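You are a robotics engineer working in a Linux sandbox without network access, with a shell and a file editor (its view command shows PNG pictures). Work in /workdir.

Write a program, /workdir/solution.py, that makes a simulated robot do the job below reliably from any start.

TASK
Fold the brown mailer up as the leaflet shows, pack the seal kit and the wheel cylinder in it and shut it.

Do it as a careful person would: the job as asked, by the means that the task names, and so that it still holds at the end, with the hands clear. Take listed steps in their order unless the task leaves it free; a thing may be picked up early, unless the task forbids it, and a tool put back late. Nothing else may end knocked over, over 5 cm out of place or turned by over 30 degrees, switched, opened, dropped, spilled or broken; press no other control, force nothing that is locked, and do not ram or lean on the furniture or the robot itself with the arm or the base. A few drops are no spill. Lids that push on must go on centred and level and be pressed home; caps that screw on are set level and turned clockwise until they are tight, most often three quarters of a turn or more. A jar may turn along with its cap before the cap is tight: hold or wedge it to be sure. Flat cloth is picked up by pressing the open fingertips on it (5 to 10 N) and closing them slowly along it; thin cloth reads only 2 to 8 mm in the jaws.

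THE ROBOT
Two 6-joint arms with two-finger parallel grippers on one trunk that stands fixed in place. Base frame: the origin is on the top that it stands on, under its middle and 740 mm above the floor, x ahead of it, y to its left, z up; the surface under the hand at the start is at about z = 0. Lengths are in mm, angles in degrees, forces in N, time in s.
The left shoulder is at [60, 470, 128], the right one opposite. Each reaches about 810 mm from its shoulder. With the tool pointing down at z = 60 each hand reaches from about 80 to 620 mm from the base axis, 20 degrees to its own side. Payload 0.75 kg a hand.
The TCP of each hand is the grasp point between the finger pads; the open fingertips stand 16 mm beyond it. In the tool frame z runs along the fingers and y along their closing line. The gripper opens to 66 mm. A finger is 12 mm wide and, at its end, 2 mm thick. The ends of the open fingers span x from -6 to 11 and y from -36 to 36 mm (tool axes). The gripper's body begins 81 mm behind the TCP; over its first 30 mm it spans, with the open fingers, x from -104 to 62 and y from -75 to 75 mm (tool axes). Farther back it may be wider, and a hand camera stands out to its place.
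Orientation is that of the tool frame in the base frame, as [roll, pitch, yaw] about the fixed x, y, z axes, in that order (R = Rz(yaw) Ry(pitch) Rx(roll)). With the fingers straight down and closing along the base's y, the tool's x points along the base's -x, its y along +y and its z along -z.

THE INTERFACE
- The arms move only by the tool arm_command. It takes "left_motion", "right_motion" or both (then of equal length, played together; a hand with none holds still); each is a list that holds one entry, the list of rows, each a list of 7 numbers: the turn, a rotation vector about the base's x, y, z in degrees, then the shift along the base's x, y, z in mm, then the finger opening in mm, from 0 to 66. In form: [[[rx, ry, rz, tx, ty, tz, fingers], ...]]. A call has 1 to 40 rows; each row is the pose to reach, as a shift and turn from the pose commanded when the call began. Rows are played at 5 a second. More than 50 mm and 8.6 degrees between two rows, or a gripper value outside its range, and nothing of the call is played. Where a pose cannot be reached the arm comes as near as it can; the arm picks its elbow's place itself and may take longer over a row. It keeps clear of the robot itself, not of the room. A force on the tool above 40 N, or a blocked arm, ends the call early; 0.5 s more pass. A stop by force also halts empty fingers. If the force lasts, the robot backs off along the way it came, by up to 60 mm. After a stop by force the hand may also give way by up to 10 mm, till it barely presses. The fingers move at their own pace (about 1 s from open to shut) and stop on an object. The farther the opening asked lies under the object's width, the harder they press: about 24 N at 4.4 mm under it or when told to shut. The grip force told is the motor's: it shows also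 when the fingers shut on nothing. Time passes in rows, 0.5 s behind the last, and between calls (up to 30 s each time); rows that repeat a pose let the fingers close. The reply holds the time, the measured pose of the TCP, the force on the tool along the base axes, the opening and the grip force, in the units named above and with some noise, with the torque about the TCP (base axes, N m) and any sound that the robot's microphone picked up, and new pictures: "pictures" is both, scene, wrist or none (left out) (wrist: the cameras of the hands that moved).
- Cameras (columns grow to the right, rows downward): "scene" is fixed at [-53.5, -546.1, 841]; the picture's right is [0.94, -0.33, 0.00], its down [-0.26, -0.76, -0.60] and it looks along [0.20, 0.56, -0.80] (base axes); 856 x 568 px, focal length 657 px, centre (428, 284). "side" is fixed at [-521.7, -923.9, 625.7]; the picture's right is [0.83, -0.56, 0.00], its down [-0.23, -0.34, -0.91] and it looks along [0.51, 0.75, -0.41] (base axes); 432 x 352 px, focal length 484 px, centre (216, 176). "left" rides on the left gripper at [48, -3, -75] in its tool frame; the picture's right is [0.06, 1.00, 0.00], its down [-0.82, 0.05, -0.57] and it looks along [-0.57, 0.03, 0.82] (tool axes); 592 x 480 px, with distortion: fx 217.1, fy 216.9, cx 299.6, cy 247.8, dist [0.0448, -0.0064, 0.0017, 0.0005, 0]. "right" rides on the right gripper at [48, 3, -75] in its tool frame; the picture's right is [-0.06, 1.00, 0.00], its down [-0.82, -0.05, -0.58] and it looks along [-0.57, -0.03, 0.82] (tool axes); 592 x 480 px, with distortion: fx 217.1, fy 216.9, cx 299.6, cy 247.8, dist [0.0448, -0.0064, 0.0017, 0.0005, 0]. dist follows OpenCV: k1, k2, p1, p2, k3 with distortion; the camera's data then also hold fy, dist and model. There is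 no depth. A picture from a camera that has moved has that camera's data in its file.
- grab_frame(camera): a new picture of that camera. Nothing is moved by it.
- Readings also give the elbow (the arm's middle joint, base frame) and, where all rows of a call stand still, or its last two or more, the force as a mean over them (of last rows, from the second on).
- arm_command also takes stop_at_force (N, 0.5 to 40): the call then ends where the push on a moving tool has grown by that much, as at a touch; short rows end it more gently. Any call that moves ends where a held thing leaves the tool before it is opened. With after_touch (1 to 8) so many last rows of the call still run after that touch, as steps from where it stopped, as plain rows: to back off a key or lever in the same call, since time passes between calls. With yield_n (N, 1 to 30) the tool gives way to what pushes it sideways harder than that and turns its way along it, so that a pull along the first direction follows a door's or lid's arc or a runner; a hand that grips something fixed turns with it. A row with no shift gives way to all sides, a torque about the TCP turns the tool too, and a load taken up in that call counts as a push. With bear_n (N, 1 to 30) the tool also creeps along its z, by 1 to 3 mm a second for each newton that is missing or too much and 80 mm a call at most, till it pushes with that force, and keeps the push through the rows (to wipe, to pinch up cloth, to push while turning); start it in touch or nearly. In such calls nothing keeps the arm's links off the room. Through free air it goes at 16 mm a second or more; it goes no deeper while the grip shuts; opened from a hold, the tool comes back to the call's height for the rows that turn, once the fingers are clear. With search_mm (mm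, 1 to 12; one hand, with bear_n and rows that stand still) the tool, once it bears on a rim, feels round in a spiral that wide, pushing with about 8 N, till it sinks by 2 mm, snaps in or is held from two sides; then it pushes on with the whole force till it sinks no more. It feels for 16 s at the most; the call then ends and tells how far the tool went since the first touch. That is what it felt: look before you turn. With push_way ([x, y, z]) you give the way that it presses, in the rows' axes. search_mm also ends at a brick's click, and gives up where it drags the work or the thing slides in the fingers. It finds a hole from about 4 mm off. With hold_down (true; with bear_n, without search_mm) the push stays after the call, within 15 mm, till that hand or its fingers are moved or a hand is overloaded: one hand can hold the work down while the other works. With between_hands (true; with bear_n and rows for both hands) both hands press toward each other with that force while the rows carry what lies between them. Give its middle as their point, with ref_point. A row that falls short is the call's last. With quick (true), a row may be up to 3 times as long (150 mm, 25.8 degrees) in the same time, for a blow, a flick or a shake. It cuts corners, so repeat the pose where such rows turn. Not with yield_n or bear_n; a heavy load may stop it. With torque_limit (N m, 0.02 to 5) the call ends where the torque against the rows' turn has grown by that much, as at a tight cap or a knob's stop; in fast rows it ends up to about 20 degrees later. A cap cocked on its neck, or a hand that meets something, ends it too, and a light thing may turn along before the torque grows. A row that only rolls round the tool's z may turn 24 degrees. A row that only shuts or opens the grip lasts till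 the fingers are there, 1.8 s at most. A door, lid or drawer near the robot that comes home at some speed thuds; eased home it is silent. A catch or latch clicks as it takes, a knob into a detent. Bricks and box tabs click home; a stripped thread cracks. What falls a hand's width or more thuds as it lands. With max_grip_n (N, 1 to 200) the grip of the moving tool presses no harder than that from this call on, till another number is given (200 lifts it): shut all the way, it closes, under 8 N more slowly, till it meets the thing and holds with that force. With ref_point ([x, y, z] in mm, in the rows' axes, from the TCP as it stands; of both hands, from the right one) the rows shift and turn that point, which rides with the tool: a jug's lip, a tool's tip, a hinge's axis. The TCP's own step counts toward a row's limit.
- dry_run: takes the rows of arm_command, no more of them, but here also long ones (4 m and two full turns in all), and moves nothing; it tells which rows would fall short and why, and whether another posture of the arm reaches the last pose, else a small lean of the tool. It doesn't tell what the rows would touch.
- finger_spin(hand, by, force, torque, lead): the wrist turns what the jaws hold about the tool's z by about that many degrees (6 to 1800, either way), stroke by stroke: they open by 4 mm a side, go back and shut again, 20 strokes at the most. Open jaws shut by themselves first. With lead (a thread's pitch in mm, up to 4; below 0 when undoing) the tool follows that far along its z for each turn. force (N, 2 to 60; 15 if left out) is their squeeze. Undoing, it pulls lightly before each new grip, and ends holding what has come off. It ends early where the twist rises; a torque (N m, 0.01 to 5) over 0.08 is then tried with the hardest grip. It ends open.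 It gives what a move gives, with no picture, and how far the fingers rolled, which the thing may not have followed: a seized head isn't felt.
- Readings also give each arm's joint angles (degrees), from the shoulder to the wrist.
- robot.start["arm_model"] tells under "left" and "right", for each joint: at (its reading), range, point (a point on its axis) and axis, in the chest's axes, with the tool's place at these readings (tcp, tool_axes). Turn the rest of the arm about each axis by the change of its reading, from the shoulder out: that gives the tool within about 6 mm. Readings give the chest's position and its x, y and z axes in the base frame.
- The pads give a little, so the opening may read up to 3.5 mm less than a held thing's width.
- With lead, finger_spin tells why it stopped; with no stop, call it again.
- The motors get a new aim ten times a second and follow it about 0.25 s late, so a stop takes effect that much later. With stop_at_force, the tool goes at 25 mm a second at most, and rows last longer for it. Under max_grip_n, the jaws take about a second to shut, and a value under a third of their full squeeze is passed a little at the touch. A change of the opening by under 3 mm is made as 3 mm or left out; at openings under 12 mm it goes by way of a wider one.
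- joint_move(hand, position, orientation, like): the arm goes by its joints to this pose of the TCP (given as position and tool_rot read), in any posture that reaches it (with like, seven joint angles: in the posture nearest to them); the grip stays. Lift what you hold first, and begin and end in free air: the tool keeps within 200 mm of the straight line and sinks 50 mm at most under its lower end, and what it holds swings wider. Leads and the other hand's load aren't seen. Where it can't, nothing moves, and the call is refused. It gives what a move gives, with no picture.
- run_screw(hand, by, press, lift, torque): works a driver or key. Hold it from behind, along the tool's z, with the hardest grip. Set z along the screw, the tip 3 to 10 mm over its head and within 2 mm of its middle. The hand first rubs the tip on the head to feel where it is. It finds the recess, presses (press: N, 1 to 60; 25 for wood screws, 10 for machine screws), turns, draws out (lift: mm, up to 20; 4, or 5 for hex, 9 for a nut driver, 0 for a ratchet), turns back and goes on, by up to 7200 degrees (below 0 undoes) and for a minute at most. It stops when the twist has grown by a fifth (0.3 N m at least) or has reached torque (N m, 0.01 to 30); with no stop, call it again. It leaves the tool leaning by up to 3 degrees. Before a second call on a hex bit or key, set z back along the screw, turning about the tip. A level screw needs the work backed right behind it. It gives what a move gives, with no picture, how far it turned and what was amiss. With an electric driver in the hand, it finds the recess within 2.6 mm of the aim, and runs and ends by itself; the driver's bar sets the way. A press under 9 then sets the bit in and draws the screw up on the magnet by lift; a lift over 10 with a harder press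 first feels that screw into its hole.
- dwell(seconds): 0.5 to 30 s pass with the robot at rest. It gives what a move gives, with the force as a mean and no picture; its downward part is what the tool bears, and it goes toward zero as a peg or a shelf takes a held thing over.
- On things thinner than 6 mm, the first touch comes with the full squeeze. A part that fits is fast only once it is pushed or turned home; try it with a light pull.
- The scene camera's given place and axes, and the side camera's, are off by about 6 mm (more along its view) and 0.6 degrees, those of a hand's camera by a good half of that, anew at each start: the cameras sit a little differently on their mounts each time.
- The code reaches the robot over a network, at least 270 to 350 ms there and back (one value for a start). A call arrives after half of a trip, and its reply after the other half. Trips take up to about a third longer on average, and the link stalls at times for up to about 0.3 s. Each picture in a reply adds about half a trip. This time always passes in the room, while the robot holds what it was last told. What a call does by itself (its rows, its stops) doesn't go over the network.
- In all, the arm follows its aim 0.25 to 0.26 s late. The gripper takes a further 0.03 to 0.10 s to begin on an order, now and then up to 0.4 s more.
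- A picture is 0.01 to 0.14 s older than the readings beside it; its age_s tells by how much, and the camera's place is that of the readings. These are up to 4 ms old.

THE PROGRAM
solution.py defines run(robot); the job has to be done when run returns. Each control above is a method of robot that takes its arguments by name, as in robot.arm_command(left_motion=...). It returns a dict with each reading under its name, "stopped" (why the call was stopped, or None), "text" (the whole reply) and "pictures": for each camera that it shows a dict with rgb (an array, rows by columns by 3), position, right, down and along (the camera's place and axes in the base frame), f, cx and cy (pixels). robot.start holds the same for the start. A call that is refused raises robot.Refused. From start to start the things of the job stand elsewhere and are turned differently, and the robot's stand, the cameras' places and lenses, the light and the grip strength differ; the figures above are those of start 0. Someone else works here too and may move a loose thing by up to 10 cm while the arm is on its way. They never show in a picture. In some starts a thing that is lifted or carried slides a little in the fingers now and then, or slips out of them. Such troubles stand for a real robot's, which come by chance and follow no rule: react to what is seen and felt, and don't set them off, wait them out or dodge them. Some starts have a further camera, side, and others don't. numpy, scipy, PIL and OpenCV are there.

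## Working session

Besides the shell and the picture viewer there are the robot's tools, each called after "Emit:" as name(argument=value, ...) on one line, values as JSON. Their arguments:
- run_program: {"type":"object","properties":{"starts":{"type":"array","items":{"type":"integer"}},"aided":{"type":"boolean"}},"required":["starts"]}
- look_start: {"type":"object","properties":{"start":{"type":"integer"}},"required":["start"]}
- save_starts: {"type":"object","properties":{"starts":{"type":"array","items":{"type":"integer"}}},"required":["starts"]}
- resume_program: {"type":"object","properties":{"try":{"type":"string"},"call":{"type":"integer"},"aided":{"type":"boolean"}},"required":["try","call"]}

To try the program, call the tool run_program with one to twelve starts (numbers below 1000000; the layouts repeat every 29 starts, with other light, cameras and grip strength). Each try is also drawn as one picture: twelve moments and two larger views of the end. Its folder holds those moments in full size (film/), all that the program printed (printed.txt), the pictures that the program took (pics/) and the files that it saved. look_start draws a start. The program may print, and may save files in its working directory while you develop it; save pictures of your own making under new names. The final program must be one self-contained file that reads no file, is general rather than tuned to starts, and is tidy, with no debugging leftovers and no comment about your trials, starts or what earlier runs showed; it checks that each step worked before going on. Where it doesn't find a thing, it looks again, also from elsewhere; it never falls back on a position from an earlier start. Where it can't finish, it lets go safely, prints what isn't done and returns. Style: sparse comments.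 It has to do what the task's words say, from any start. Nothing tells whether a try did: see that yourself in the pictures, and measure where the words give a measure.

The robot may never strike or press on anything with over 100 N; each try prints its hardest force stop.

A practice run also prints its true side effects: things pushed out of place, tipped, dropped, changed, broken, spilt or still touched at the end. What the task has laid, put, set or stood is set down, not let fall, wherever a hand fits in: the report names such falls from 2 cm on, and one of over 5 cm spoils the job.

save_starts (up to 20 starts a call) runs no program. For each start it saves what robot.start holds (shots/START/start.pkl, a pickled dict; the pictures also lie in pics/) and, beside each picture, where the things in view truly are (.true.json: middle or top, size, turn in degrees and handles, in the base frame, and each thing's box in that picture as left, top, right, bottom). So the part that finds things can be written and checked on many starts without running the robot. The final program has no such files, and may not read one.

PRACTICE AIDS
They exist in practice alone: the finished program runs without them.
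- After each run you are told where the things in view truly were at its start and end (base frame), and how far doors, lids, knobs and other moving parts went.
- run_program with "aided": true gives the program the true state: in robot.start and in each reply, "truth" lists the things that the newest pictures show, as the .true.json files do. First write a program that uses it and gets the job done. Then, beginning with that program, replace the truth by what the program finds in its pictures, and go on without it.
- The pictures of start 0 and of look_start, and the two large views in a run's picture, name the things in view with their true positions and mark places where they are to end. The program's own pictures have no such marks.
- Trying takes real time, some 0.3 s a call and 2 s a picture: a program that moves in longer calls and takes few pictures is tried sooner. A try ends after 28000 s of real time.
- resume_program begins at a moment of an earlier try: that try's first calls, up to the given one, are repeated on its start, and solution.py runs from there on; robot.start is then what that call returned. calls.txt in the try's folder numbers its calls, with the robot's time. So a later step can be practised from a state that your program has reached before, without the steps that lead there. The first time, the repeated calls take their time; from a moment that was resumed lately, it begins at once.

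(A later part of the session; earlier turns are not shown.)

View /tmp/s0.png

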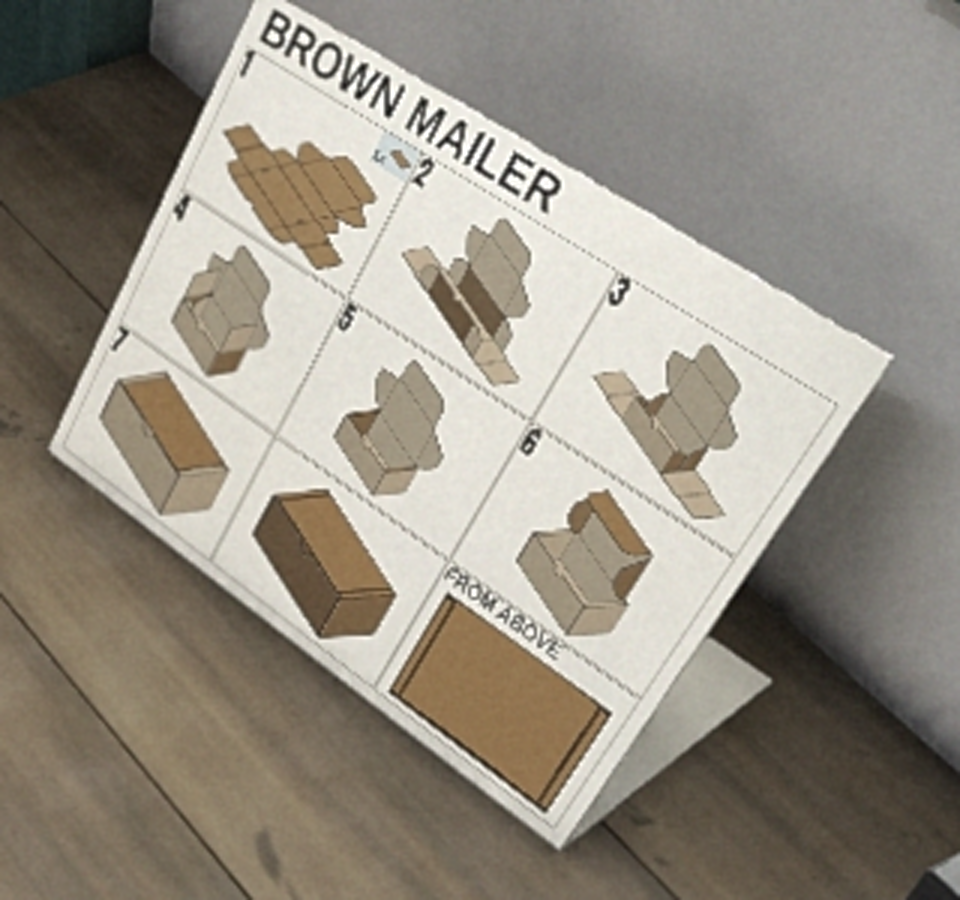

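```bash
cd /workdir; cat > /tmp/b.py <<'E'
import pickle,numpy as np,cv2,json,glob
from collections import defaultdict
acc=defaultdict(lambda: defaultdict(list))
for s in range(29):
    T={}
    for f in glob.glob(f'shots/{s}/pics/*.true.json'):
        for t in json.load(open(f))['things']: T[t['name']]=t
    m=T['brown mailer'];a=np.radians(m['yaw']+90);c=np.array(m['centre'])*[1,1,0]
    R=np.array([[np.cos(a),np.sin(a),0],[-np.sin(a),np.cos(a),0],[0,0,1]])
    for n,t in T.items():
        if n.startswith('brown'):
            for k in ('centre','pivot','top'):
                if k in t: acc[n][k].append(R@(np.array(t[k])-c))
            if 'handles' in t: acc[n]['h'].append(R@(np.array(t['handles'][0])-c))
            if 'axis' in t: acc[n]['axis'].append(R@np.array(t['axis']))
np.set_printoptions(precision=1,suppress=True)
for n in sorted(acc):
    print(n[13:],{k:(str(np.mean(v,0))) for k,v in acc[n].items()},len(list(acc[n].values())[0]))
E
python3 /tmp/b.py
```

```text
 {'centre': '[0. 0. 2.]'} 29
back wall {'centre': '[84.1  0.1  2. ]', 'pivot': '[51.5  0.1  2. ]', 'axis': '[ 0. -1.  0.]'} 29
inside {'top': '[4. 0. 3.]'} 28
left back ear {'centre': '[ 82.5 107.7   2. ]', 'pivot': '[84.7 85.   2. ]', 'h': '[ 78.6 124.5   2. ]', 'axis': '[1. 0. 0.]'} 27
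left front ear {'centre': '[-81.8 107.7   2. ]', 'pivot': '[-84.7  85.    2. ]', 'h': '[-78.1 124.3   2. ]', 'axis': '[ 1. -0.  0.]'} 1
left inner wall {'centre': '[ -0.  191.8   2. ]', 'pivot': '[  0.1 160.    2. ]', 'h': '[ -0.  216.2   2. ]', 'axis': '[1. 0. 0.]'} 12
left lid wing {'centre': '[166.  101.1   2. ]', 'pivot': '[164.7  77.1   2. ]', 'h': '[175.7 125.1   2. ]', 'axis': '[1. 0. 0.]'} 29
left outer wall {'centre': '[  0.  121.1   2. ]', 'pivot': '[ 0.1 88.2  2. ]', 'axis': '[1. 0. 0.]'} 12
left wall top {'centre': '[  0.1 156.9   2. ]', 'pivot': '[  0.2 153.3   2. ]', 'axis': '[1. 0. 0.]'} 13
lid {'centre': '[166.4   0.2   2. ]', 'pivot': '[116.5   0.1   2. ]', 'axis': '[ 0. -1.  0.]'} 29
right back ear {'centre': '[  82.7 -107.5    2. ]', 'pivot': '[ 84.9 -84.7   2. ]', 'h': '[  78.7 -124.3    2. ]', 'axis': '[-1. -0.  0.]'} 28
right front ear {'centre': '[ -82.4 -107.6    2. ]', 'pivot': '[-84.8 -85.1   2. ]', 'h': '[ -78.7 -124.4    2. ]', 'axis': '[-1. -0.  0.]'} 4
right inner wall {'centre': '[   0.2 -191.9    2. ]', 'pivot': '[   0.1 -160.     2. ]', 'h': '[   0.3 -216.2    2. ]', 'axis': '[-1. -0.  0.]'} 16
right lid wing {'centre': '[ 166.3 -100.7    2. ]', 'pivot': '[164.8 -76.9   2. ]', 'h': '[ 175.8 -124.8    2. ]', 'axis': '[-1. -0.  0.]'} 29
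right outer wall {'centre': '[   0.1 -121.     2. ]', 'pivot': '[  0.  -88.3   2. ]', 'axis': '[-1. -0.  0.]'} 20
right wall top {'centre': '[   0.2 -156.9    2. ]', 'pivot': '[   0.2 -153.2    2. ]', 'axis': '[-1. -0.  0.]'} 15
tuck flap {'centre': '[245.    0.3   2. ]', 'pivot': '[216.1   0.2   2. ]', 'h': '[266.3   0.2   2. ]', 'axis': '[ 0. -1.  0.]'} 29
```

```bash
mkdir -p /workdir/dev; cd /workdir
cat > dev/lib0.py <<'E'
import json, pickle, time
import numpy as np
from scipy.spatial.transform import Rotation as Rot
np.set_printoptions(precision=1, suppress=True, linewidth=200)
A = lambda *v: np.array(v, float)
def unit(v):
    v = np.asarray(v, float); return v / np.linalg.norm(v)
def rpy(v): return Rot.from_euler('xyz', v, degrees=True).as_matrix()
def rotv(v): return Rot.from_rotvec(np.asarray(v, float), degrees=True).as_matrix()
def logr(R): return Rot.from_matrix(R).as_rotvec(degrees=True)
def Rz(a): return rotv([0, 0, a])
def frame(z, x):
    z = unit(z); x = unit(np.asarray(x, float) - z * np.dot(x, z))
    return np.column_stack([x, np.cross(z, x), z])
DOWN = frame([0, 0, -1], [-1, 0, 0])

class Bot:
    def __init__(s, robot):
        s.r = robot; s.last = robot.start; s.n = 0; s.log = []
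        s.cmd = {h: [s.pos(h), s.rot(h)] for h in ('left', 'right')}
        s.grip = {h: min(66., max(0., round(s.last[h + '_gripper_width']))) for h in s.cmd}
        s.truth = {}; s.take(robot.start)
    def pos(s, h): return np.array(s.last[h + '_position'], float)
    def rot(s, h): return rpy(s.last[h + '_tool_rot'])
    def force(s, h): return np.array(s.last[h + '_force'], float)
    def take(s, r):
        if 'left_position' in r: s.last = r
        t = r.get('truth')
        if t:
            s.truth = {x['name'].replace('brown mailer ', ''): x for x in (t['things'] if isinstance(t, dict) else t)}
        return r
    def rows(s, h, way, speed, turn):
        p0, R0 = s.cmd[h]; p, R, g = p0, R0, s.grip[h]; out = []
        for w in way:
            p1 = p if w[0] is None else np.asarray(w[0], float); R1 = R if w[1] is None else w[1]
            g1 = w[2] if len(w) > 2 and w[2] is not None else g
            d = logr(R1 @ R.T)
            n = max(1, int(np.ceil(max(np.linalg.norm(p1 - p) / speed, np.linalg.norm(d) / turn))))
            for k in range(1, n + 1):
                out.append((p + (p1 - p) * k / n, rotv(d * k / n) @ R, g1))
            p, R, g = p1, R1, g1
        return out
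    def go(s, left=None, right=None, speed=30, turn=8, hold=0, **kw):
        rows = {h: s.rows(h, w, speed, turn) for h, w in (('left', left), ('right', right)) if w}
        n = max(len(v) for v in rows.values()) + hold
        for v in rows.values(): v += [v[-1]] * (n - len(v))
        pics = kw.pop('pictures', None)
        for i in range(0, n, 40):
            a = dict(kw)
            for h, v in rows.items():
                p0, R0 = s.cmd[h]
                a[h + '_motion'] = [[[*map(float, logr(R @ R0.T)), *map(float, p - p0), float(g)] for p, R, g in v[i:i + 40]]]
            if pics and i + 40 >= n: a['pictures'] = pics
            r = s.take(s.r.arm_command(**a))
            for h, v in rows.items():
                p, R, g = v[min(i + 40, n) - 1]; s.cmd[h] = [p, R]; s.grip[h] = g
                if r['stopped']: s.cmd[h] = [s.pos(h), s.rot(h)]
            if r['stopped']:
                print('STOPPED', r['stopped']); break
        return r
    def show(s, tag='', hs=('left', 'right')):
        for h in hs:
            print(tag, h[0], 't', s.last['time_s'], 'p', s.pos(h), 'err', s.pos(h) - s.cmd[h][0], logr(s.rot(h) @ s.cmd[h][1].T), 'F', s.force(h), 'w', s.last[h + '_gripper_width'])
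    def look(s, cam, tag=None):
        r = s.take(s.r.grab_frame(camera=cam))
        if tag: pickle.dump((r, s.last), open(tag + '.pkl', 'wb'))
        return r
    def angles(s):
        return {k: v['now'] for k, v in s.truth.items() if 'now' in v}
    def box(s):
        m = s.truth['brown mailer']; return A(*m['centre'][:2], 0), Rz(m['yaw'] + 90)
E
cat > dev/e1.py <<'E'
def run(robot):
    b = Bot(robot)
    print(type(robot.start['truth']), str(robot.start['truth'])[:300])
    c, B = b.box(); print(c, B)
    b.show('start')
    r = b.go(left=[(c + A(20, 0, 200), DOWN)], right=[(A(300, -200, 200), DOWN)], hold=2)
    print(r['text']); print(r.keys())
    b.show('over')
    r = b.look('left', 'a0'); print(r['text'][:500]); print(r.keys())
    for i, d in enumerate([A(-40, 0, 150), A(60, 0, 120), A(-40, -120, 100), A(120, -60, 100), A(-60, 80, 100)]):
        b.go(left=[(c + d, DOWN)], hold=2); b.show('p%d' % i, ['left']); b.look('left', 'a%d' % (i + 1))
    for d in (1, 1, 1, 2, -1, -1, -1, -2):
        b.go(left=[(b.cmd['left'][0] + A(d, d, d), DOWN)], hold=1); b.show('step %d' % d, ['left'])
    b.go(left=[(A(300, 70, 200), DOWN, 0)], right=[(A(300, -130, 200), Rz(90) @ rotv([0, -50, 0]) @ DOWN)], hold=3)
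    b.show('face'); b.look('right', 'f0'); b.look('left', 'f0l')
    b.go(left=[(A(300, 70, 200), Rz(-90) @ DOWN, 0)], hold=3)
    b.show('face'); b.look('right', 'f1')
    b.go(left=[(A(300, 70, 200), Rz(-90) @ DOWN, 66)], hold=6)
    b.show('face'); b.look('right', 'f2')
E
cat dev/lib0.py dev/e1.py > solution.py
```

```text
(no output)
```

Emit:
run_program(starts=[21], aided=true)

```text
start 21: the program ran to its end; ended at 41 s after 27 calls; force stops 0; side effects: none; picture: runs/003_start21/film.png
truly, at the start (base frame, mm): brown mailer middle [164.0, 188.0, 2.0], turned -90.0 degrees; seal kit middle [139.0, -255.0, 20.0], turned 178.0 degrees; brown mailer inside top [168.0, 188.0, 3.0], turned -90.0 degrees; wheel cylinder middle [143.0, -159.0, 25.0], turned 178.0 degrees; brown mailer right lid wing middle [331.0, 87.0, 2.0], turned to 0.0 degrees (shut 90.0, open 0.0); brown mailer right back ear middle [247.0, 81.0, 2.0], turned to 0.0 degrees (shut 90.0, open 0.0); brown mailer right inner wall middle [165.0, -4.0, 2.0], turned to -0.0 degrees (shut 90.0, open 0.0); brown mailer right wall top middle [164.0, 31.0, 2.0], turned to -0.0 degrees (shut 90.0, open 0.0); brown mailer right outer wall middle [164.0, 67.0, 2.0], turned to -0.0 degrees (shut 90.0, open 0.0); brown mailer back wall middle [248.0, 188.0, 2.0], turned to -0.0 degrees (shut 90.0, open 0.0); brown mailer lid middle [331.0, 188.0, 2.0], turned to -0.0 degrees (shut 90.0, open 0.0); box leaflet middle [546.0, 171.0, 133.0], turned -104.0 degrees; brown mailer tuck flap middle [409.0, 188.0, 2.0], turned to -0.0 degrees (shut 90.0, open 0.0); brown mailer left back ear middle [247.0, 296.0, 2.0], turned to 0.0 degrees (shut 90.0, open 0.0); brown mailer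 left lid wing middle [330.0, 289.0, 2.0], turned to 0.0 degrees (shut 90.0, open 0.0); goods board middle [141.0, -210.0, 6.0], turned 178.0 degrees
truly, at the end (base frame, mm): brown mailer middle [164.0, 188.0, 2.0], turned -90.0 degrees; seal kit middle [139.0, -255.0, 20.0], turned 178.0 degrees; brown mailer inside top [168.0, 188.0, 3.0], turned -90.0 degrees; wheel cylinder middle [143.0, -159.0, 25.0], turned 178.0 degrees; brown mailer right lid wing middle [331.0, 87.0, 2.0], turned to 0.0 degrees (shut 90.0, open 0.0); brown mailer right back ear middle [247.0, 81.0, 2.0], turned to 0.0 degrees (shut 90.0, open 0.0); brown mailer lid middle [331.0, 188.0, 2.0], turned to -0.0 degrees (shut 90.0, open 0.0); brown mailer back wall middle [248.0, 188.0, 2.0], turned to -0.0 degrees (shut 90.0, open 0.0); brown mailer right outer wall middle [164.0, 67.0, 2.0], turned to -0.0 degrees (shut 90.0, open 0.0); brown mailer right wall top middle [164.0, 31.0, 2.0], turned to -0.0 degrees (shut 90.0, open 0.0); brown mailer right inner wall middle [165.0, -4.0, 2.0], turned to -0.0 degrees (shut 90.0, open 0.0); brown mailer tuck flap middle [409.0, 188.0, 2.0], turned to -0.0 degrees (shut 90.0, open 0.0); goods board middle [141.0, -210.0, 6.0], turned 178.0 degrees; box leaflet middle [546.0, 171.0, 133.0], turned -104.0 degrees; brown mailer right front ear middle [82.0, 80.0, 2.0], turned to -0.0 degrees (shut 90.0, open 0.0); brown mailer left lid wing middle [330.0, 289.0, 2.0], turned to 0.0 degrees (shut 90.0, open 0.0)
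truly, parts that move: brown mailer right lid wing turns from 90 (shut) to 0 (open) degrees: 0 at the start, 0 to 0 on the way, 0 at the end; brown mailer right back ear turns from 90 (shut) to 0 (open) degrees: 0 at the start, 0 to 0 on the way, 0 at the end; brown mailer right inner wall turns from 90 (shut) to 0 (open) degrees: -0 at the start, -0 to -0 on the way, -0 at the end; brown mailer right wall top turns from 90 (shut) to 0 (open) degrees: -0 at the start, -0 to -0 on the way, -0 at the end; brown mailer right outer wall turns from 90 (shut) to 0 (open) degrees: -0 at the start, -0 to -0 on the way, -0 at the end; brown mailer back wall turns from 90 (shut) to 0 (open) degrees: -0 at the start, -0 to -0 on the way, -0 at the end; brown mailer lid turns from 90 (shut) to 0 (open) degrees: -0 at the start, -0 to -0 on the way, -0 at the end; brown mailer tuck flap turns from 90 (shut) to 0 (open) degrees: -0 at the start, -0 to -0 on the way, -0 at the end
osition', 'right_tool_rot', 'right_force', 'right_mean force', 'right_torque', 'right_gripper_width', 'right_gripper_force', 'right_joint angles', 'right_elbow', "left joints allow a turn about the tool's z of", "right joints allow a turn about the tool's z of", 'chest position', 'chest axes', 'truth', 'pictures'])
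over l t 2.4 p [183.  187.7 196. ] err [-1.  -0.3 -4. ] [0.9 0.  0.1] F [  6.1 -12.5   3.6] w 65.9
over r t 2.4 p [ 299.7 -198.1  198.2] err [-0.3  1.9 -1.8] [-0.4  0.7 -0.2] F [ 9.3 11.9  4.2] w 65.9
taken
dict_keys(['stopped', 'text', 'taken', 'truth', 'pictures'])
p0 l t 4.7 p [124.5 188.8 146.9] err [ 0.5  0.8 -3.1] [ 1.  -0.3  0. ] F [  3.7 -12.9   2.7] w 65.9
p1 l t 7.3 p [220.5 193.7 122.4] err [-3.5  5.7  2.4] [ 0.1 -0.2  0.1] F [-6.6  9.1 -1.6] w 65.9
p2 l t 10.2 p [122.6  73.  101.7] err [-1.4  5.   1.7] [-0.2 -0.4 -0. ] F [-1.7 14.  -3.1] w 65.9
p3 l t 13.2 p [280.2 131.6 100.6] err [-3.8  3.6  0.6] [-0.2 -0.3  0.1] F [-8.  10.5 -2.9] w 65.9
p4 l t 16.5 p [104.2 269.5 101.2] err [0.2 1.5 1.2] [ 0.1 -0.3  0.1] F [  4.  -12.9  -2.1] w 65.9
step 1 l t 18.2 p [103.8 270.5 101.8] err [-1.2  1.5  0.8] [ 0.1 -0.3  0.1] F [  1.5 -11.   -2.2] w 65.9
step 1 l t 19.5 p [104.6 271.8 102.6] err [-1.4  1.8  0.6] [ 0.2 -0.3  0.1] F [  1.6 -10.4  -2.8] w 65.9
step 1 l t 20.8 p [105.9 273.  103.1] err [-1.1  2.   0.1] [ 0.3 -0.3  0.1] F [ 0.2 -9.4 -5. ] w 65.9
step 2 l t 22.0 p [107.7 275.8 105.2] err [-1.3  2.8  0.2] [ 0.5 -0.2  0.1] F [ 0.5 -7.7 -5.7] w 65.9
step -1 l t 23.2 p [107.6 275.8 105.3] err [-0.4  3.8  1.3] [ 0.5 -0.2  0.1] F [ 3.2 -5.4 -2. ] w 65.9
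step -1 l t 24.5 p [105.7 274.9 105.6] err [-1.3  3.9  2.6] [ 0.2 -0.3  0. ] F [ 1.2 -3.3  1.1] w 65.9
step -1 l t 25.7 p [104.9 273.1 105.4] err [-1.1  3.1  3.4] [-0.1 -0.4  0.1] F [1.3 0.4 2.5] w 65.9
step -2 l t 27.0 p [102.6 271.  104.7] err [-1.4  3.   4.7] [-0.5 -0.5  0.1] F [-0.1  4.5  4.2] w 65.9
face l t 31.0 p [296.7  71.5 201.9] err [-3.3  1.5  1.9] [-0.2 -0.4  0.1] F [-9.1 14.8 -6.4] w 0.0
face r t 31.0 p [ 297.9 -132.   209.2] err [-2.1 -2.   9.2] [0.2 0.6 0.9] F [-5.8 -2.3  0.6] w 65.9
face l t 35.9 p [297.7  71.6 199.9] err [-2.3  1.6 -0.1] [-0.   1.2 -0. ] F [-10.1  14.1  -6.6] w 0.0
face r t 35.9 p [ 298.2 -132.   209.1] err [-1.8 -2.   9.1] [0.2 0.7 0.8] F [-3.5 -1.7  0.5] w 65.9
face l t 40.2 p [297.5  71.6 200.3] err [-2.5  1.6  0.3] [ 0.   1.3 -0. ] F [-3.9  7.3 -5.5] w 65.9
face r t 40.2 p [ 298.3 -132.   208.8] err [-1.7 -2.   8.8] [0.2 0.8 0.8] F [-1.7 -0.4  2.7] w 65.9
```

```bash
cd /workdir; ls runs/003_start21 runs/003_start21/pics | head -60 | tr '\n' ' '; head -c 2500 runs/003_start21/printed.txt; head -5 runs/003_start21/calls.txt; python3 -c "
import pickle,numpy as np
from PIL import Image
L=lambda n,c: pickle.load(open(f'runs/003_start21/{n}.pkl','rb'))[0]['pictures'][c]['rgb']
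Image.fromarray(np.vstack([np.hstack([L('a0','left'),L('a1','left')]),np.hstack([L('f0','right'),L('f2','right')])])).save('/tmp/v.png')
"
```

```text
runs/003_start21: a0.pkl a1.pkl a2.pkl a3.pkl a4.pkl a5.pkl calls.txt f0.pkl f0l.pkl f1.pkl f2.pkl film film.png pics printed.txt solution.py  runs/003_start21/pics: 000_left.json 000_left.png 000_right.json 000_right.png 000_scene.json 000_scene.png 000_side.json 000_side.png 002_left.json 002_left.png 004_left.json 004_left.png 007_left.json 007_left.png 010_left.json 010_left.png 012_left.json 012_left.png 015_left.json 015_left.png 027_right.json 027_right.png 028_left.json 028_left.png 030_right.json 030_right.png 033_right.json 033_right.png <class 'list'> [{'name': 'brown mailer', 'centre': [164.0, 188.0, 2.0], 'size': [176.0, 103.0, 3.0], 'yaw': -90.0, 'tilt': 0, 'foot_top_z': [0.0, 3.0]}, {'name': 'seal kit', 'centre': [139.0, -255.0, 20.0], 'size': [72.0, 46.0, 16.0], 'yaw': 178.0, 'tilt': 0, 'foot_top_z': [12.0, 28.0]}, {'name': 'brown mailer ins
[164. 188.   0.] [[1. 0. 0.]
 [0. 1. 0.]
 [0. 0. 1.]]
start l t 0.0 p [281.7 215.5 312.6] err [0. 0. 0.] [0. 0. 0.] F [-0.9  0.2 -0.1] w 65.9
start r t 0.0 p [350.3 -50.1 205.9] err [0. 0. 0.] [0. 0. 0.] F [0.2 1.  0.2] w 65.9
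time_s: 2.4
left_position: [183.0, 187.7, 196.0]
left_tool_rot: [179.1, 0.0, -179.9]
left_force: [6.1, -12.5, 3.6]
left_mean force: [6.2, -12.33, 4.12]
left_torque: [0.36, 0.26, -0.05]
left_gripper_width: 65.9
left_gripper_force: 0.1
left_joint angles: [66.6, -8.7, 0.0, 105.9, -0.3, 83.6, 66.7]
left_elbow: [65.0, 458.1, 434.1]
right_position: [299.7, -198.1, 198.2]
right_tool_rot: [-179.6, -0.7, 179.8]
right_force: [9.3, 11.9, 4.2]
right_mean force: [8.58, 11.08, 3.46]
right_torque: [-0.31, 0.12, -0.03]
right_gripper_width: 65.9
right_gripper_force: 0.0
right_joint angles: [48.4, 1.3, 0.0, 94.2, 0.3, 85.3, 48.5]
right_elbow: [103.9, -420.0, 427.0]
left joints allow a turn about the tool's z of: [240.0, -100.0]
right joints allow a turn about the tool's z of: [120.0, -220.0]
chest position: [0.1, 0.0, 128.0]
chest axes: [[1.0, 0.0, 0.0], [0.0, 1.0, 0.0], [0.0, 0.0, 1.0]]
dict_keys(['stopped', 'text', 'time_s', 'left_position', 'left_tool_rot', 'left_force', 'left_mean force', 'left_torque', 'left_gripper_width', 'left_gripper_force', 'left_joint angles', 'left_elbow', 'right_position', 'right_tool_rot', 'right_force', 'right_mean force', 'right_torque', 'right_gripper_width', 'right_gripper_force', 'right_joint angles', 'right_elbow', "left joints allow a turn about the tool's z of", "right joints allow a turn about the tool's z of", 'chest position', 'chest axes', 'truth', 'pictures'])
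over l t 2.4 p [183.  187.7 196. ] err [-1.  -0.3 -4. ] [0.9 0.  0.1] F [  6.1 -12.5   3.6] w 65.9
over r t 2.4 p [ 299.7 -198.1  198.2] err [-0.3  1.9 -1.8] [-0.4  0.7 -0.2] F [ 9.3 11.9  4.2] w 65.9
taken
dict_keys(['stopped', 'text', 'taken', 'truth', 'pictures'])
p0 l t 4.7 p [124.5 188.8 146.9] err [ 0.5  0.8 -3.1] [ 1.  -0.3  0. ] F [  3.7 -12.9   2.7] w 65.9
p1 l t 7.3 p [220.5 193.7 122.4] err [-3.5  5.7  2.4] [ 0.1 -0.2  0.1] F [-6.6  9.1 -1.6] w 65.9
p2 l t 10.2 p [122.6  73.  101.7] err [-1.4  5.   1.7] [-0.2 -0.4 -0. ] F [-1.7 14.1 2.4 s arm_command
2 2.7 s grab_frame
3 4.7 s arm_command
4 5.0 s grab_frame
5 7.3 s arm_command
```

View /tmp/v.png

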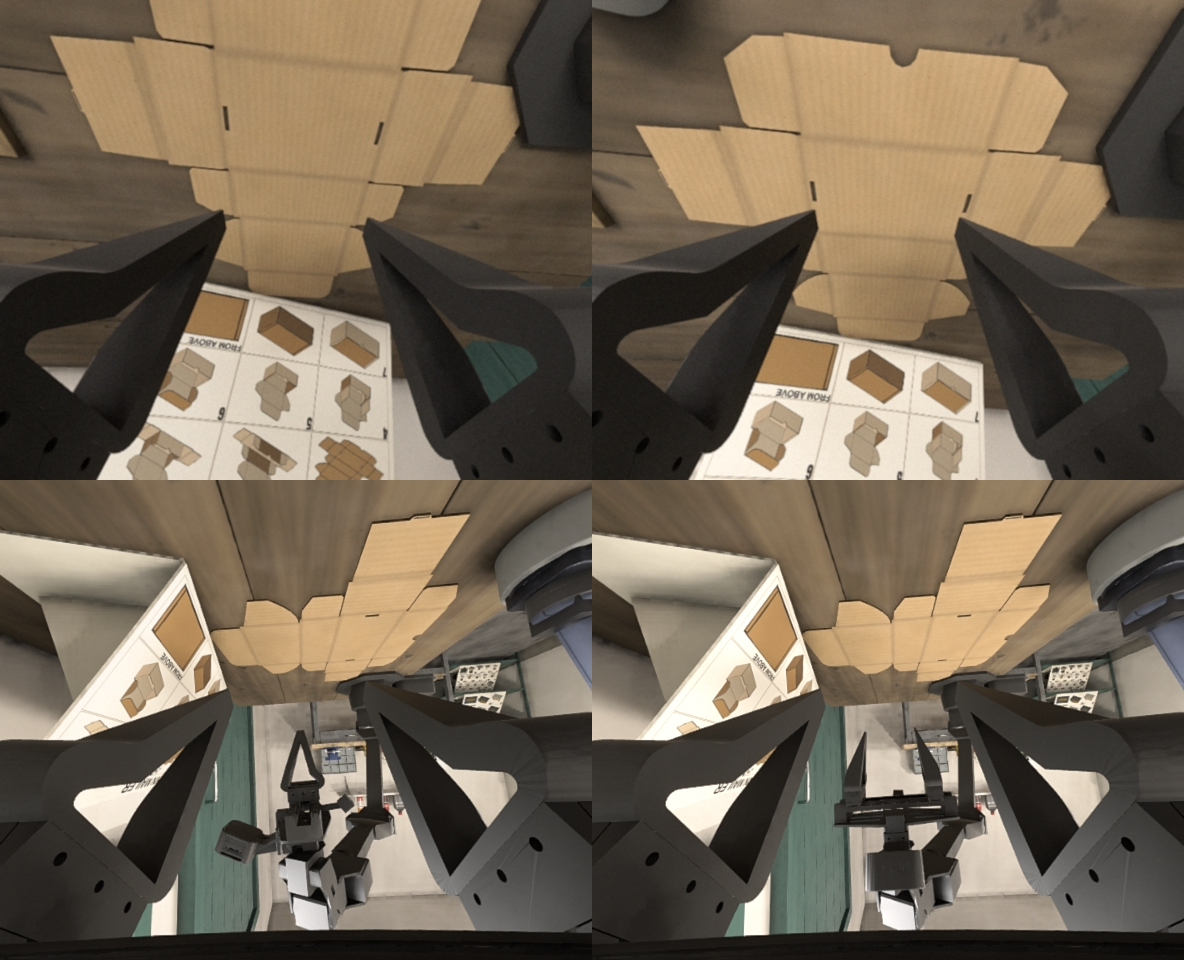

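```bash
cd /workdir; cat > dev/util.py <<'E'
import pickle, numpy as np, cv2, json, glob
from PIL import Image
from scipy.spatial.transform import Rotation as Rot
np.set_printoptions(precision=1, suppress=True, linewidth=200)
def camK(c):
    K=np.array([[c['f'],0,c['cx']],[0,c.get('fy',c['f']),c['cy']],[0,0,1.]]);return K,np.array(c.get('dist',[0]*5),float)
def camRt(c):
    R=np.array([c['right'],c['down'],c['along']],float);U,_,V=np.linalg.svd(R);return U@V,np.array(c['position'],float)
def proj(c,P,R=None,p=None):
    K,d=camK(c)
    if R is None:R,p=camRt(c)
    return cv2.projectPoints(((np.asarray(P,float)-p)@R.T).reshape(-1,1,3),np.zeros(3),np.zeros(3),K,d)[0].reshape(-1,2)
def save(a,f='/tmp/v.png',k=1):
    if k!=1:a=cv2.resize(a,None,fx=k,fy=k,interpolation=cv2.INTER_CUBIC if k>1 else cv2.INTER_AREA)
    Image.fromarray(a).save(f)
def grid(ims,n):
    ims=list(ims)
    h=max(i.shape[0] for i in ims);w=max(i.shape[1] for i in ims)
    ims=[np.pad(i,((0,h-i.shape[0]),(0,w-i.shape[1]),(0,0))) for i in ims]
    while len(ims)%n: ims.append(ims[0]*0)
    return np.vstack([np.hstack(ims[i:i+n]) for i in range(0,len(ims),n)])
E
cat > /tmp/a.py <<'E'
import sys; sys.path.insert(0,'dev')
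from util import *
L=lambda n,c: pickle.load(open(f'runs/003_start21/{n}.pkl','rb'))[0]['pictures'][c]
c=L('a1','left'); K,d=camK(c)
px=np.array([[801,134],[989,152],[787,34],[1021,58],[721,127],[1061,154],[822,232],[956,245]],float)-[592,0]
P=np.array([[-51.5,-87,3],[-51.5,87,3],[-116.5,-85,3],[-116.5,85,3],[-51.5,-160,3],[-51.5,160,3],[51.5,-87,3],[51.5,87,3]],float)+[164,188,0]
P=P[:6];px=px[:6]
ok,r,t=cv2.solvePnP(P,px,K,d,flags=cv2.SOLVEPNP_IPPE);r,t=cv2.solvePnPRefineLM(P,px,K,d,r,t)
R=cv2.Rodrigues(r)[0];p=-R.T@t.ravel();R0,p0=camRt(c)
print(p,p0,Rot.from_matrix(R.T@R0).as_rotvec(degrees=True),np.abs(proj(c,P,R,p)-px).max())
u,v=np.meshgrid(np.arange(-130,290,.4),np.arange(240,-240,-.4))
q=proj(c,np.c_[u.ravel()+164,v.ravel()+188,u.ravel()*0+3],R,p).reshape(*u.shape,2).astype(np.float32)
save(cv2.remap(c['rgb'],q[...,0],q[...,1],cv2.INTER_CUBIC))
E
python3 /tmp/a.py
```

```text
[ 38.1 178.  221.4] [ 75.1 185.6 221.6] [-0.7 -9.2  0.9] 3.0089664949410917
```

View /tmp/v.png

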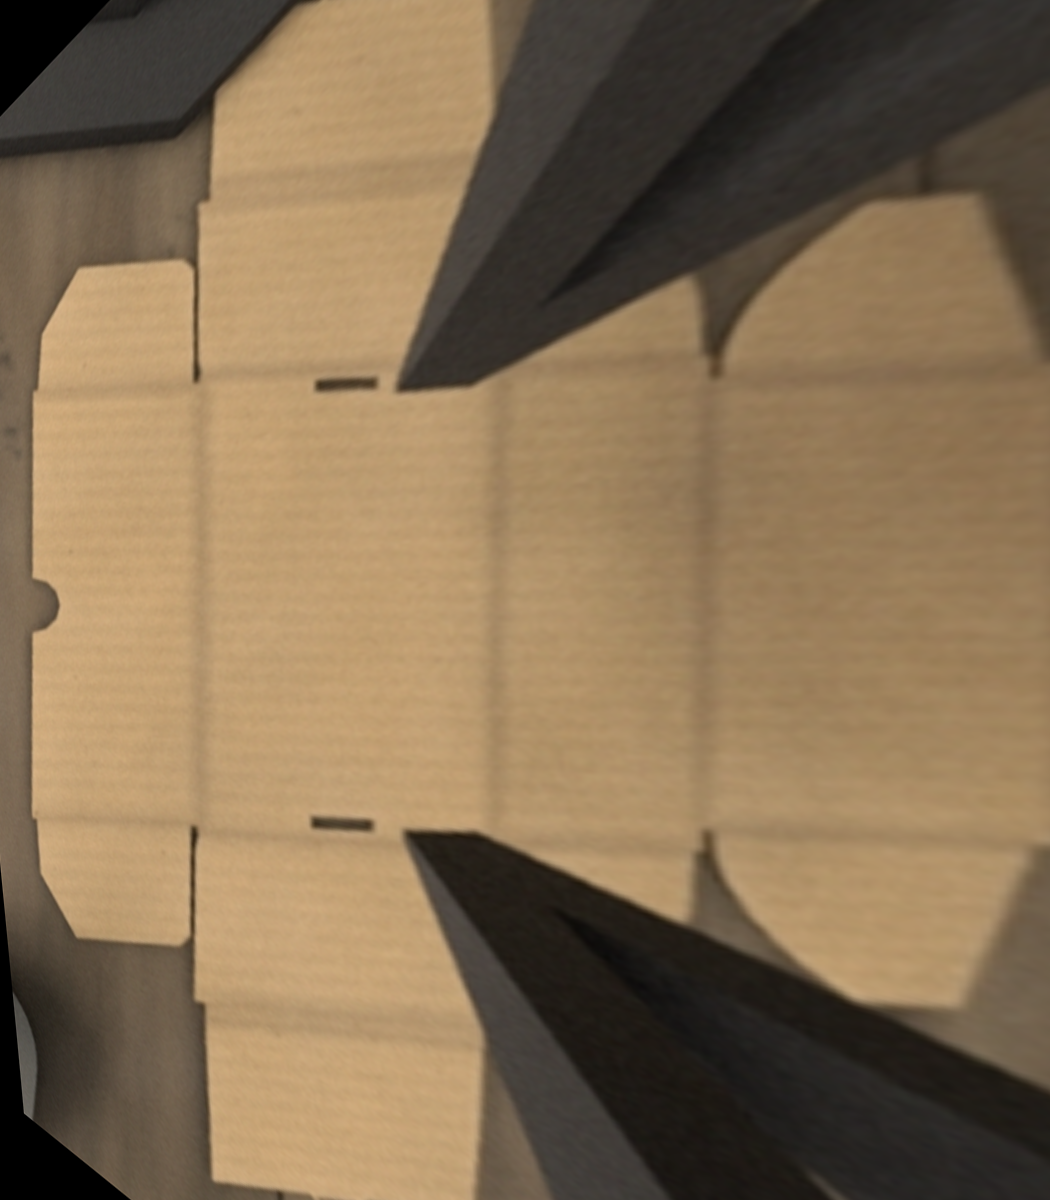

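```bash
cd /workdir; cat > /tmp/a.py <<'E'
import sys; sys.path.insert(0,'dev')
from util import *
S=.5
u,v=np.meshgrid(np.arange(-140,300,S),np.arange(245,-245,-S))
def rect(s):
    d=pickle.load(open(f'shots/{s}/start.pkl','rb'));c=d['pictures']['scene']
    m=[t for t in json.load(open(f'shots/{s}/pics/000_scene.true.json'))['things'] if t['name']=='brown mailer'][0]
    a=np.radians(m['yaw']+90)
    P=np.c_[u.ravel()*np.cos(a)-v.ravel()*np.sin(a)+m['centre'][0],u.ravel()*np.sin(a)+v.ravel()*np.cos(a)+m['centre'][1],u.ravel()*0+3]
    q=proj(c,P).reshape(*u.shape,2).astype(np.float32)
    return cv2.remap(c['rgb'],q[...,0],q[...,1],cv2.INTER_CUBIC).astype(np.float32)
ims=[rect(s) for s in (0,5,15,17,18,20,21,22,27,10,26,8,19,25)]
ims=[i/np.median(i[400:600,250:600],axis=(0,1)) for i in ims]
ims+= [i[::-1] for i in ims]
ref=np.median(ims,0).astype(np.float32)
f=lambda i,s: cv2.GaussianBlur(np.clip(i[...,0]-.5*i[...,2]+.3,0.45,.8).astype(np.float32),(0,0),s)
for sg in (8,3,1.5):
    out=[]
    for i in ims:
        W=np.eye(3,dtype=np.float32)
        try: cc,W=cv2.findTransformECC(f(ref,sg)[::2,::2].copy(),f(i,sg)[::2,::2].copy(),W[:2].copy(),cv2.MOTION_EUCLIDEAN if sg==8 else cv2.MOTION_AFFINE,(3,40,1e-5))
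        except: continue
        W[:,2]*=2
        out.append(cv2.warpAffine(i,W,u.shape[::-1],flags=cv2.INTER_CUBIC+cv2.WARP_INVERSE_MAP))
    ims=out;ref=np.median(ims,0).astype(np.float32)
im=np.clip((ref[:500]-.35)*330,0,255).astype(np.uint8)
im=cv2.resize(im,None,fx=1.5,fy=1.5,interpolation=cv2.INTER_CUBIC)
for x in range(-120,300,20): cv2.line(im,(int((x+140)*3),0),(int((x+140)*3),750),(0,0,255),1);cv2.putText(im,str(x),(int((x+140)*3),15),0,.45,(255,255,255))
for y in range(0,240,20): cv2.line(im,(0,int((245-y)*3)),(1320,int((245-y)*3)),(0,0,255),1);cv2.putText(im,str(y),(0,int((245-y)*3)),0,.45,(255,255,255))
save(im)
E
python3 /tmp/a.py
```

```text
(no output)
```

View /tmp/v.png

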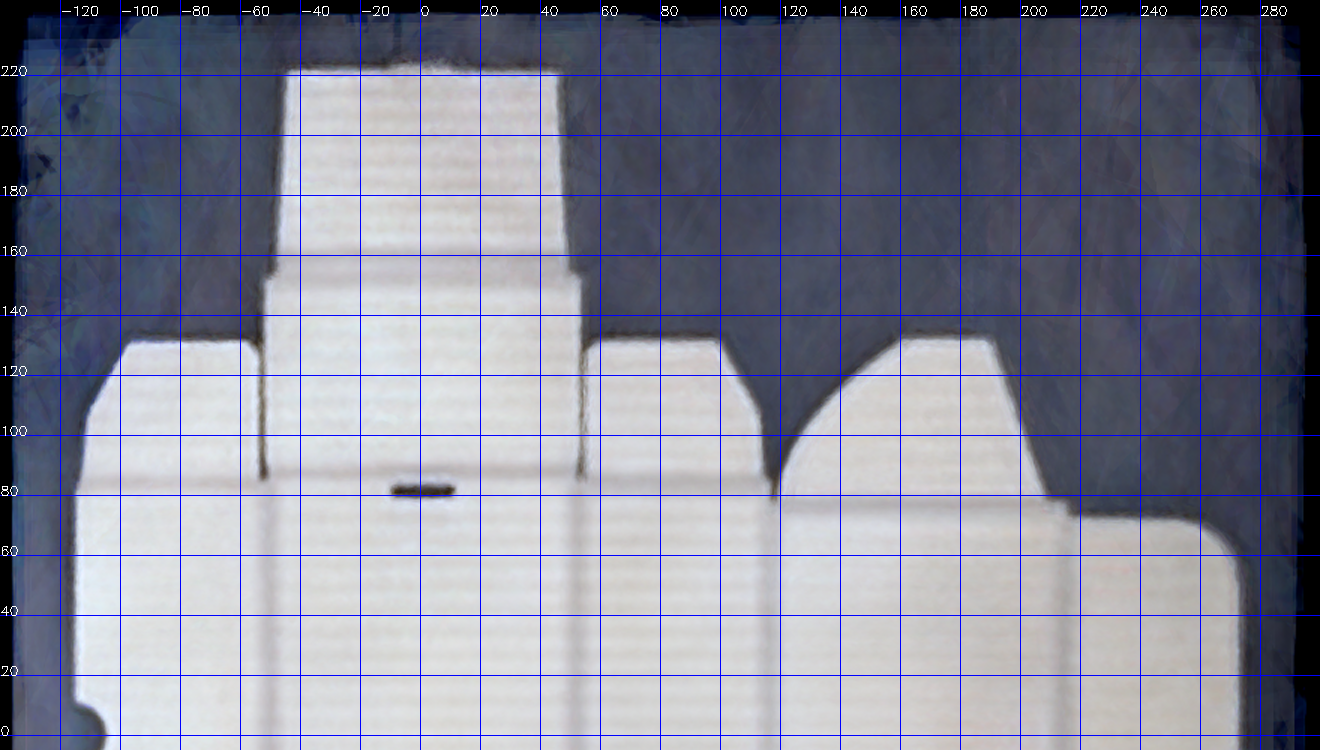

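```bash
cd /workdir; cat > dev/e2.py <<'E'
def aim(yaw, tilt, roll=0):
    return Rz(yaw) @ rotv([0, -tilt, 0]) @ Rz(roll) @ DOWN
def run(robot):
    b = Bot(robot)
    c, B = b.box(); print(c, B)
    rng = np.random.default_rng(1)
    home = {'left': (A(250, 330, 230), aim(-45, 0)), 'right': (A(250, -300, 230), aim(45, 0))}
    b.go(left=[home['left']], right=[home['right']])
    for h in ('left', 'right'):
        s = 1 if h == 'left' else -1
        for i in range(16):
            yaw = -s * 60 + rng.uniform(-10, 20) * s; tilt = rng.uniform(-15, 30); roll = rng.uniform(-80, 80)
            R = aim(yaw, tilt, roll)
            z = rng.uniform(70, 150)
            ax = R @ A(-.57, 0, .82); ax = unit(ax + A(0, 0, -1.3))
            tgt = c + B @ A(rng.uniform(20, 100), rng.uniform(-50, 50), 0)
            p = tgt + ax * (z + 75) / ax[2] - R @ A(48, 0, -75)
            p[0] = min(max(p[0], 170), 320); p[2] = z
            b.go(**{h: [(p, R)]}, hold=1, speed=40); b.show('p%d' % i, [h]); b.look(h, '%s%02d' % (h, i))
        b.go(**{h: [home[h]]})
E
cat dev/lib0.py dev/e2.py > solution.py
```

```text
(no output)
```

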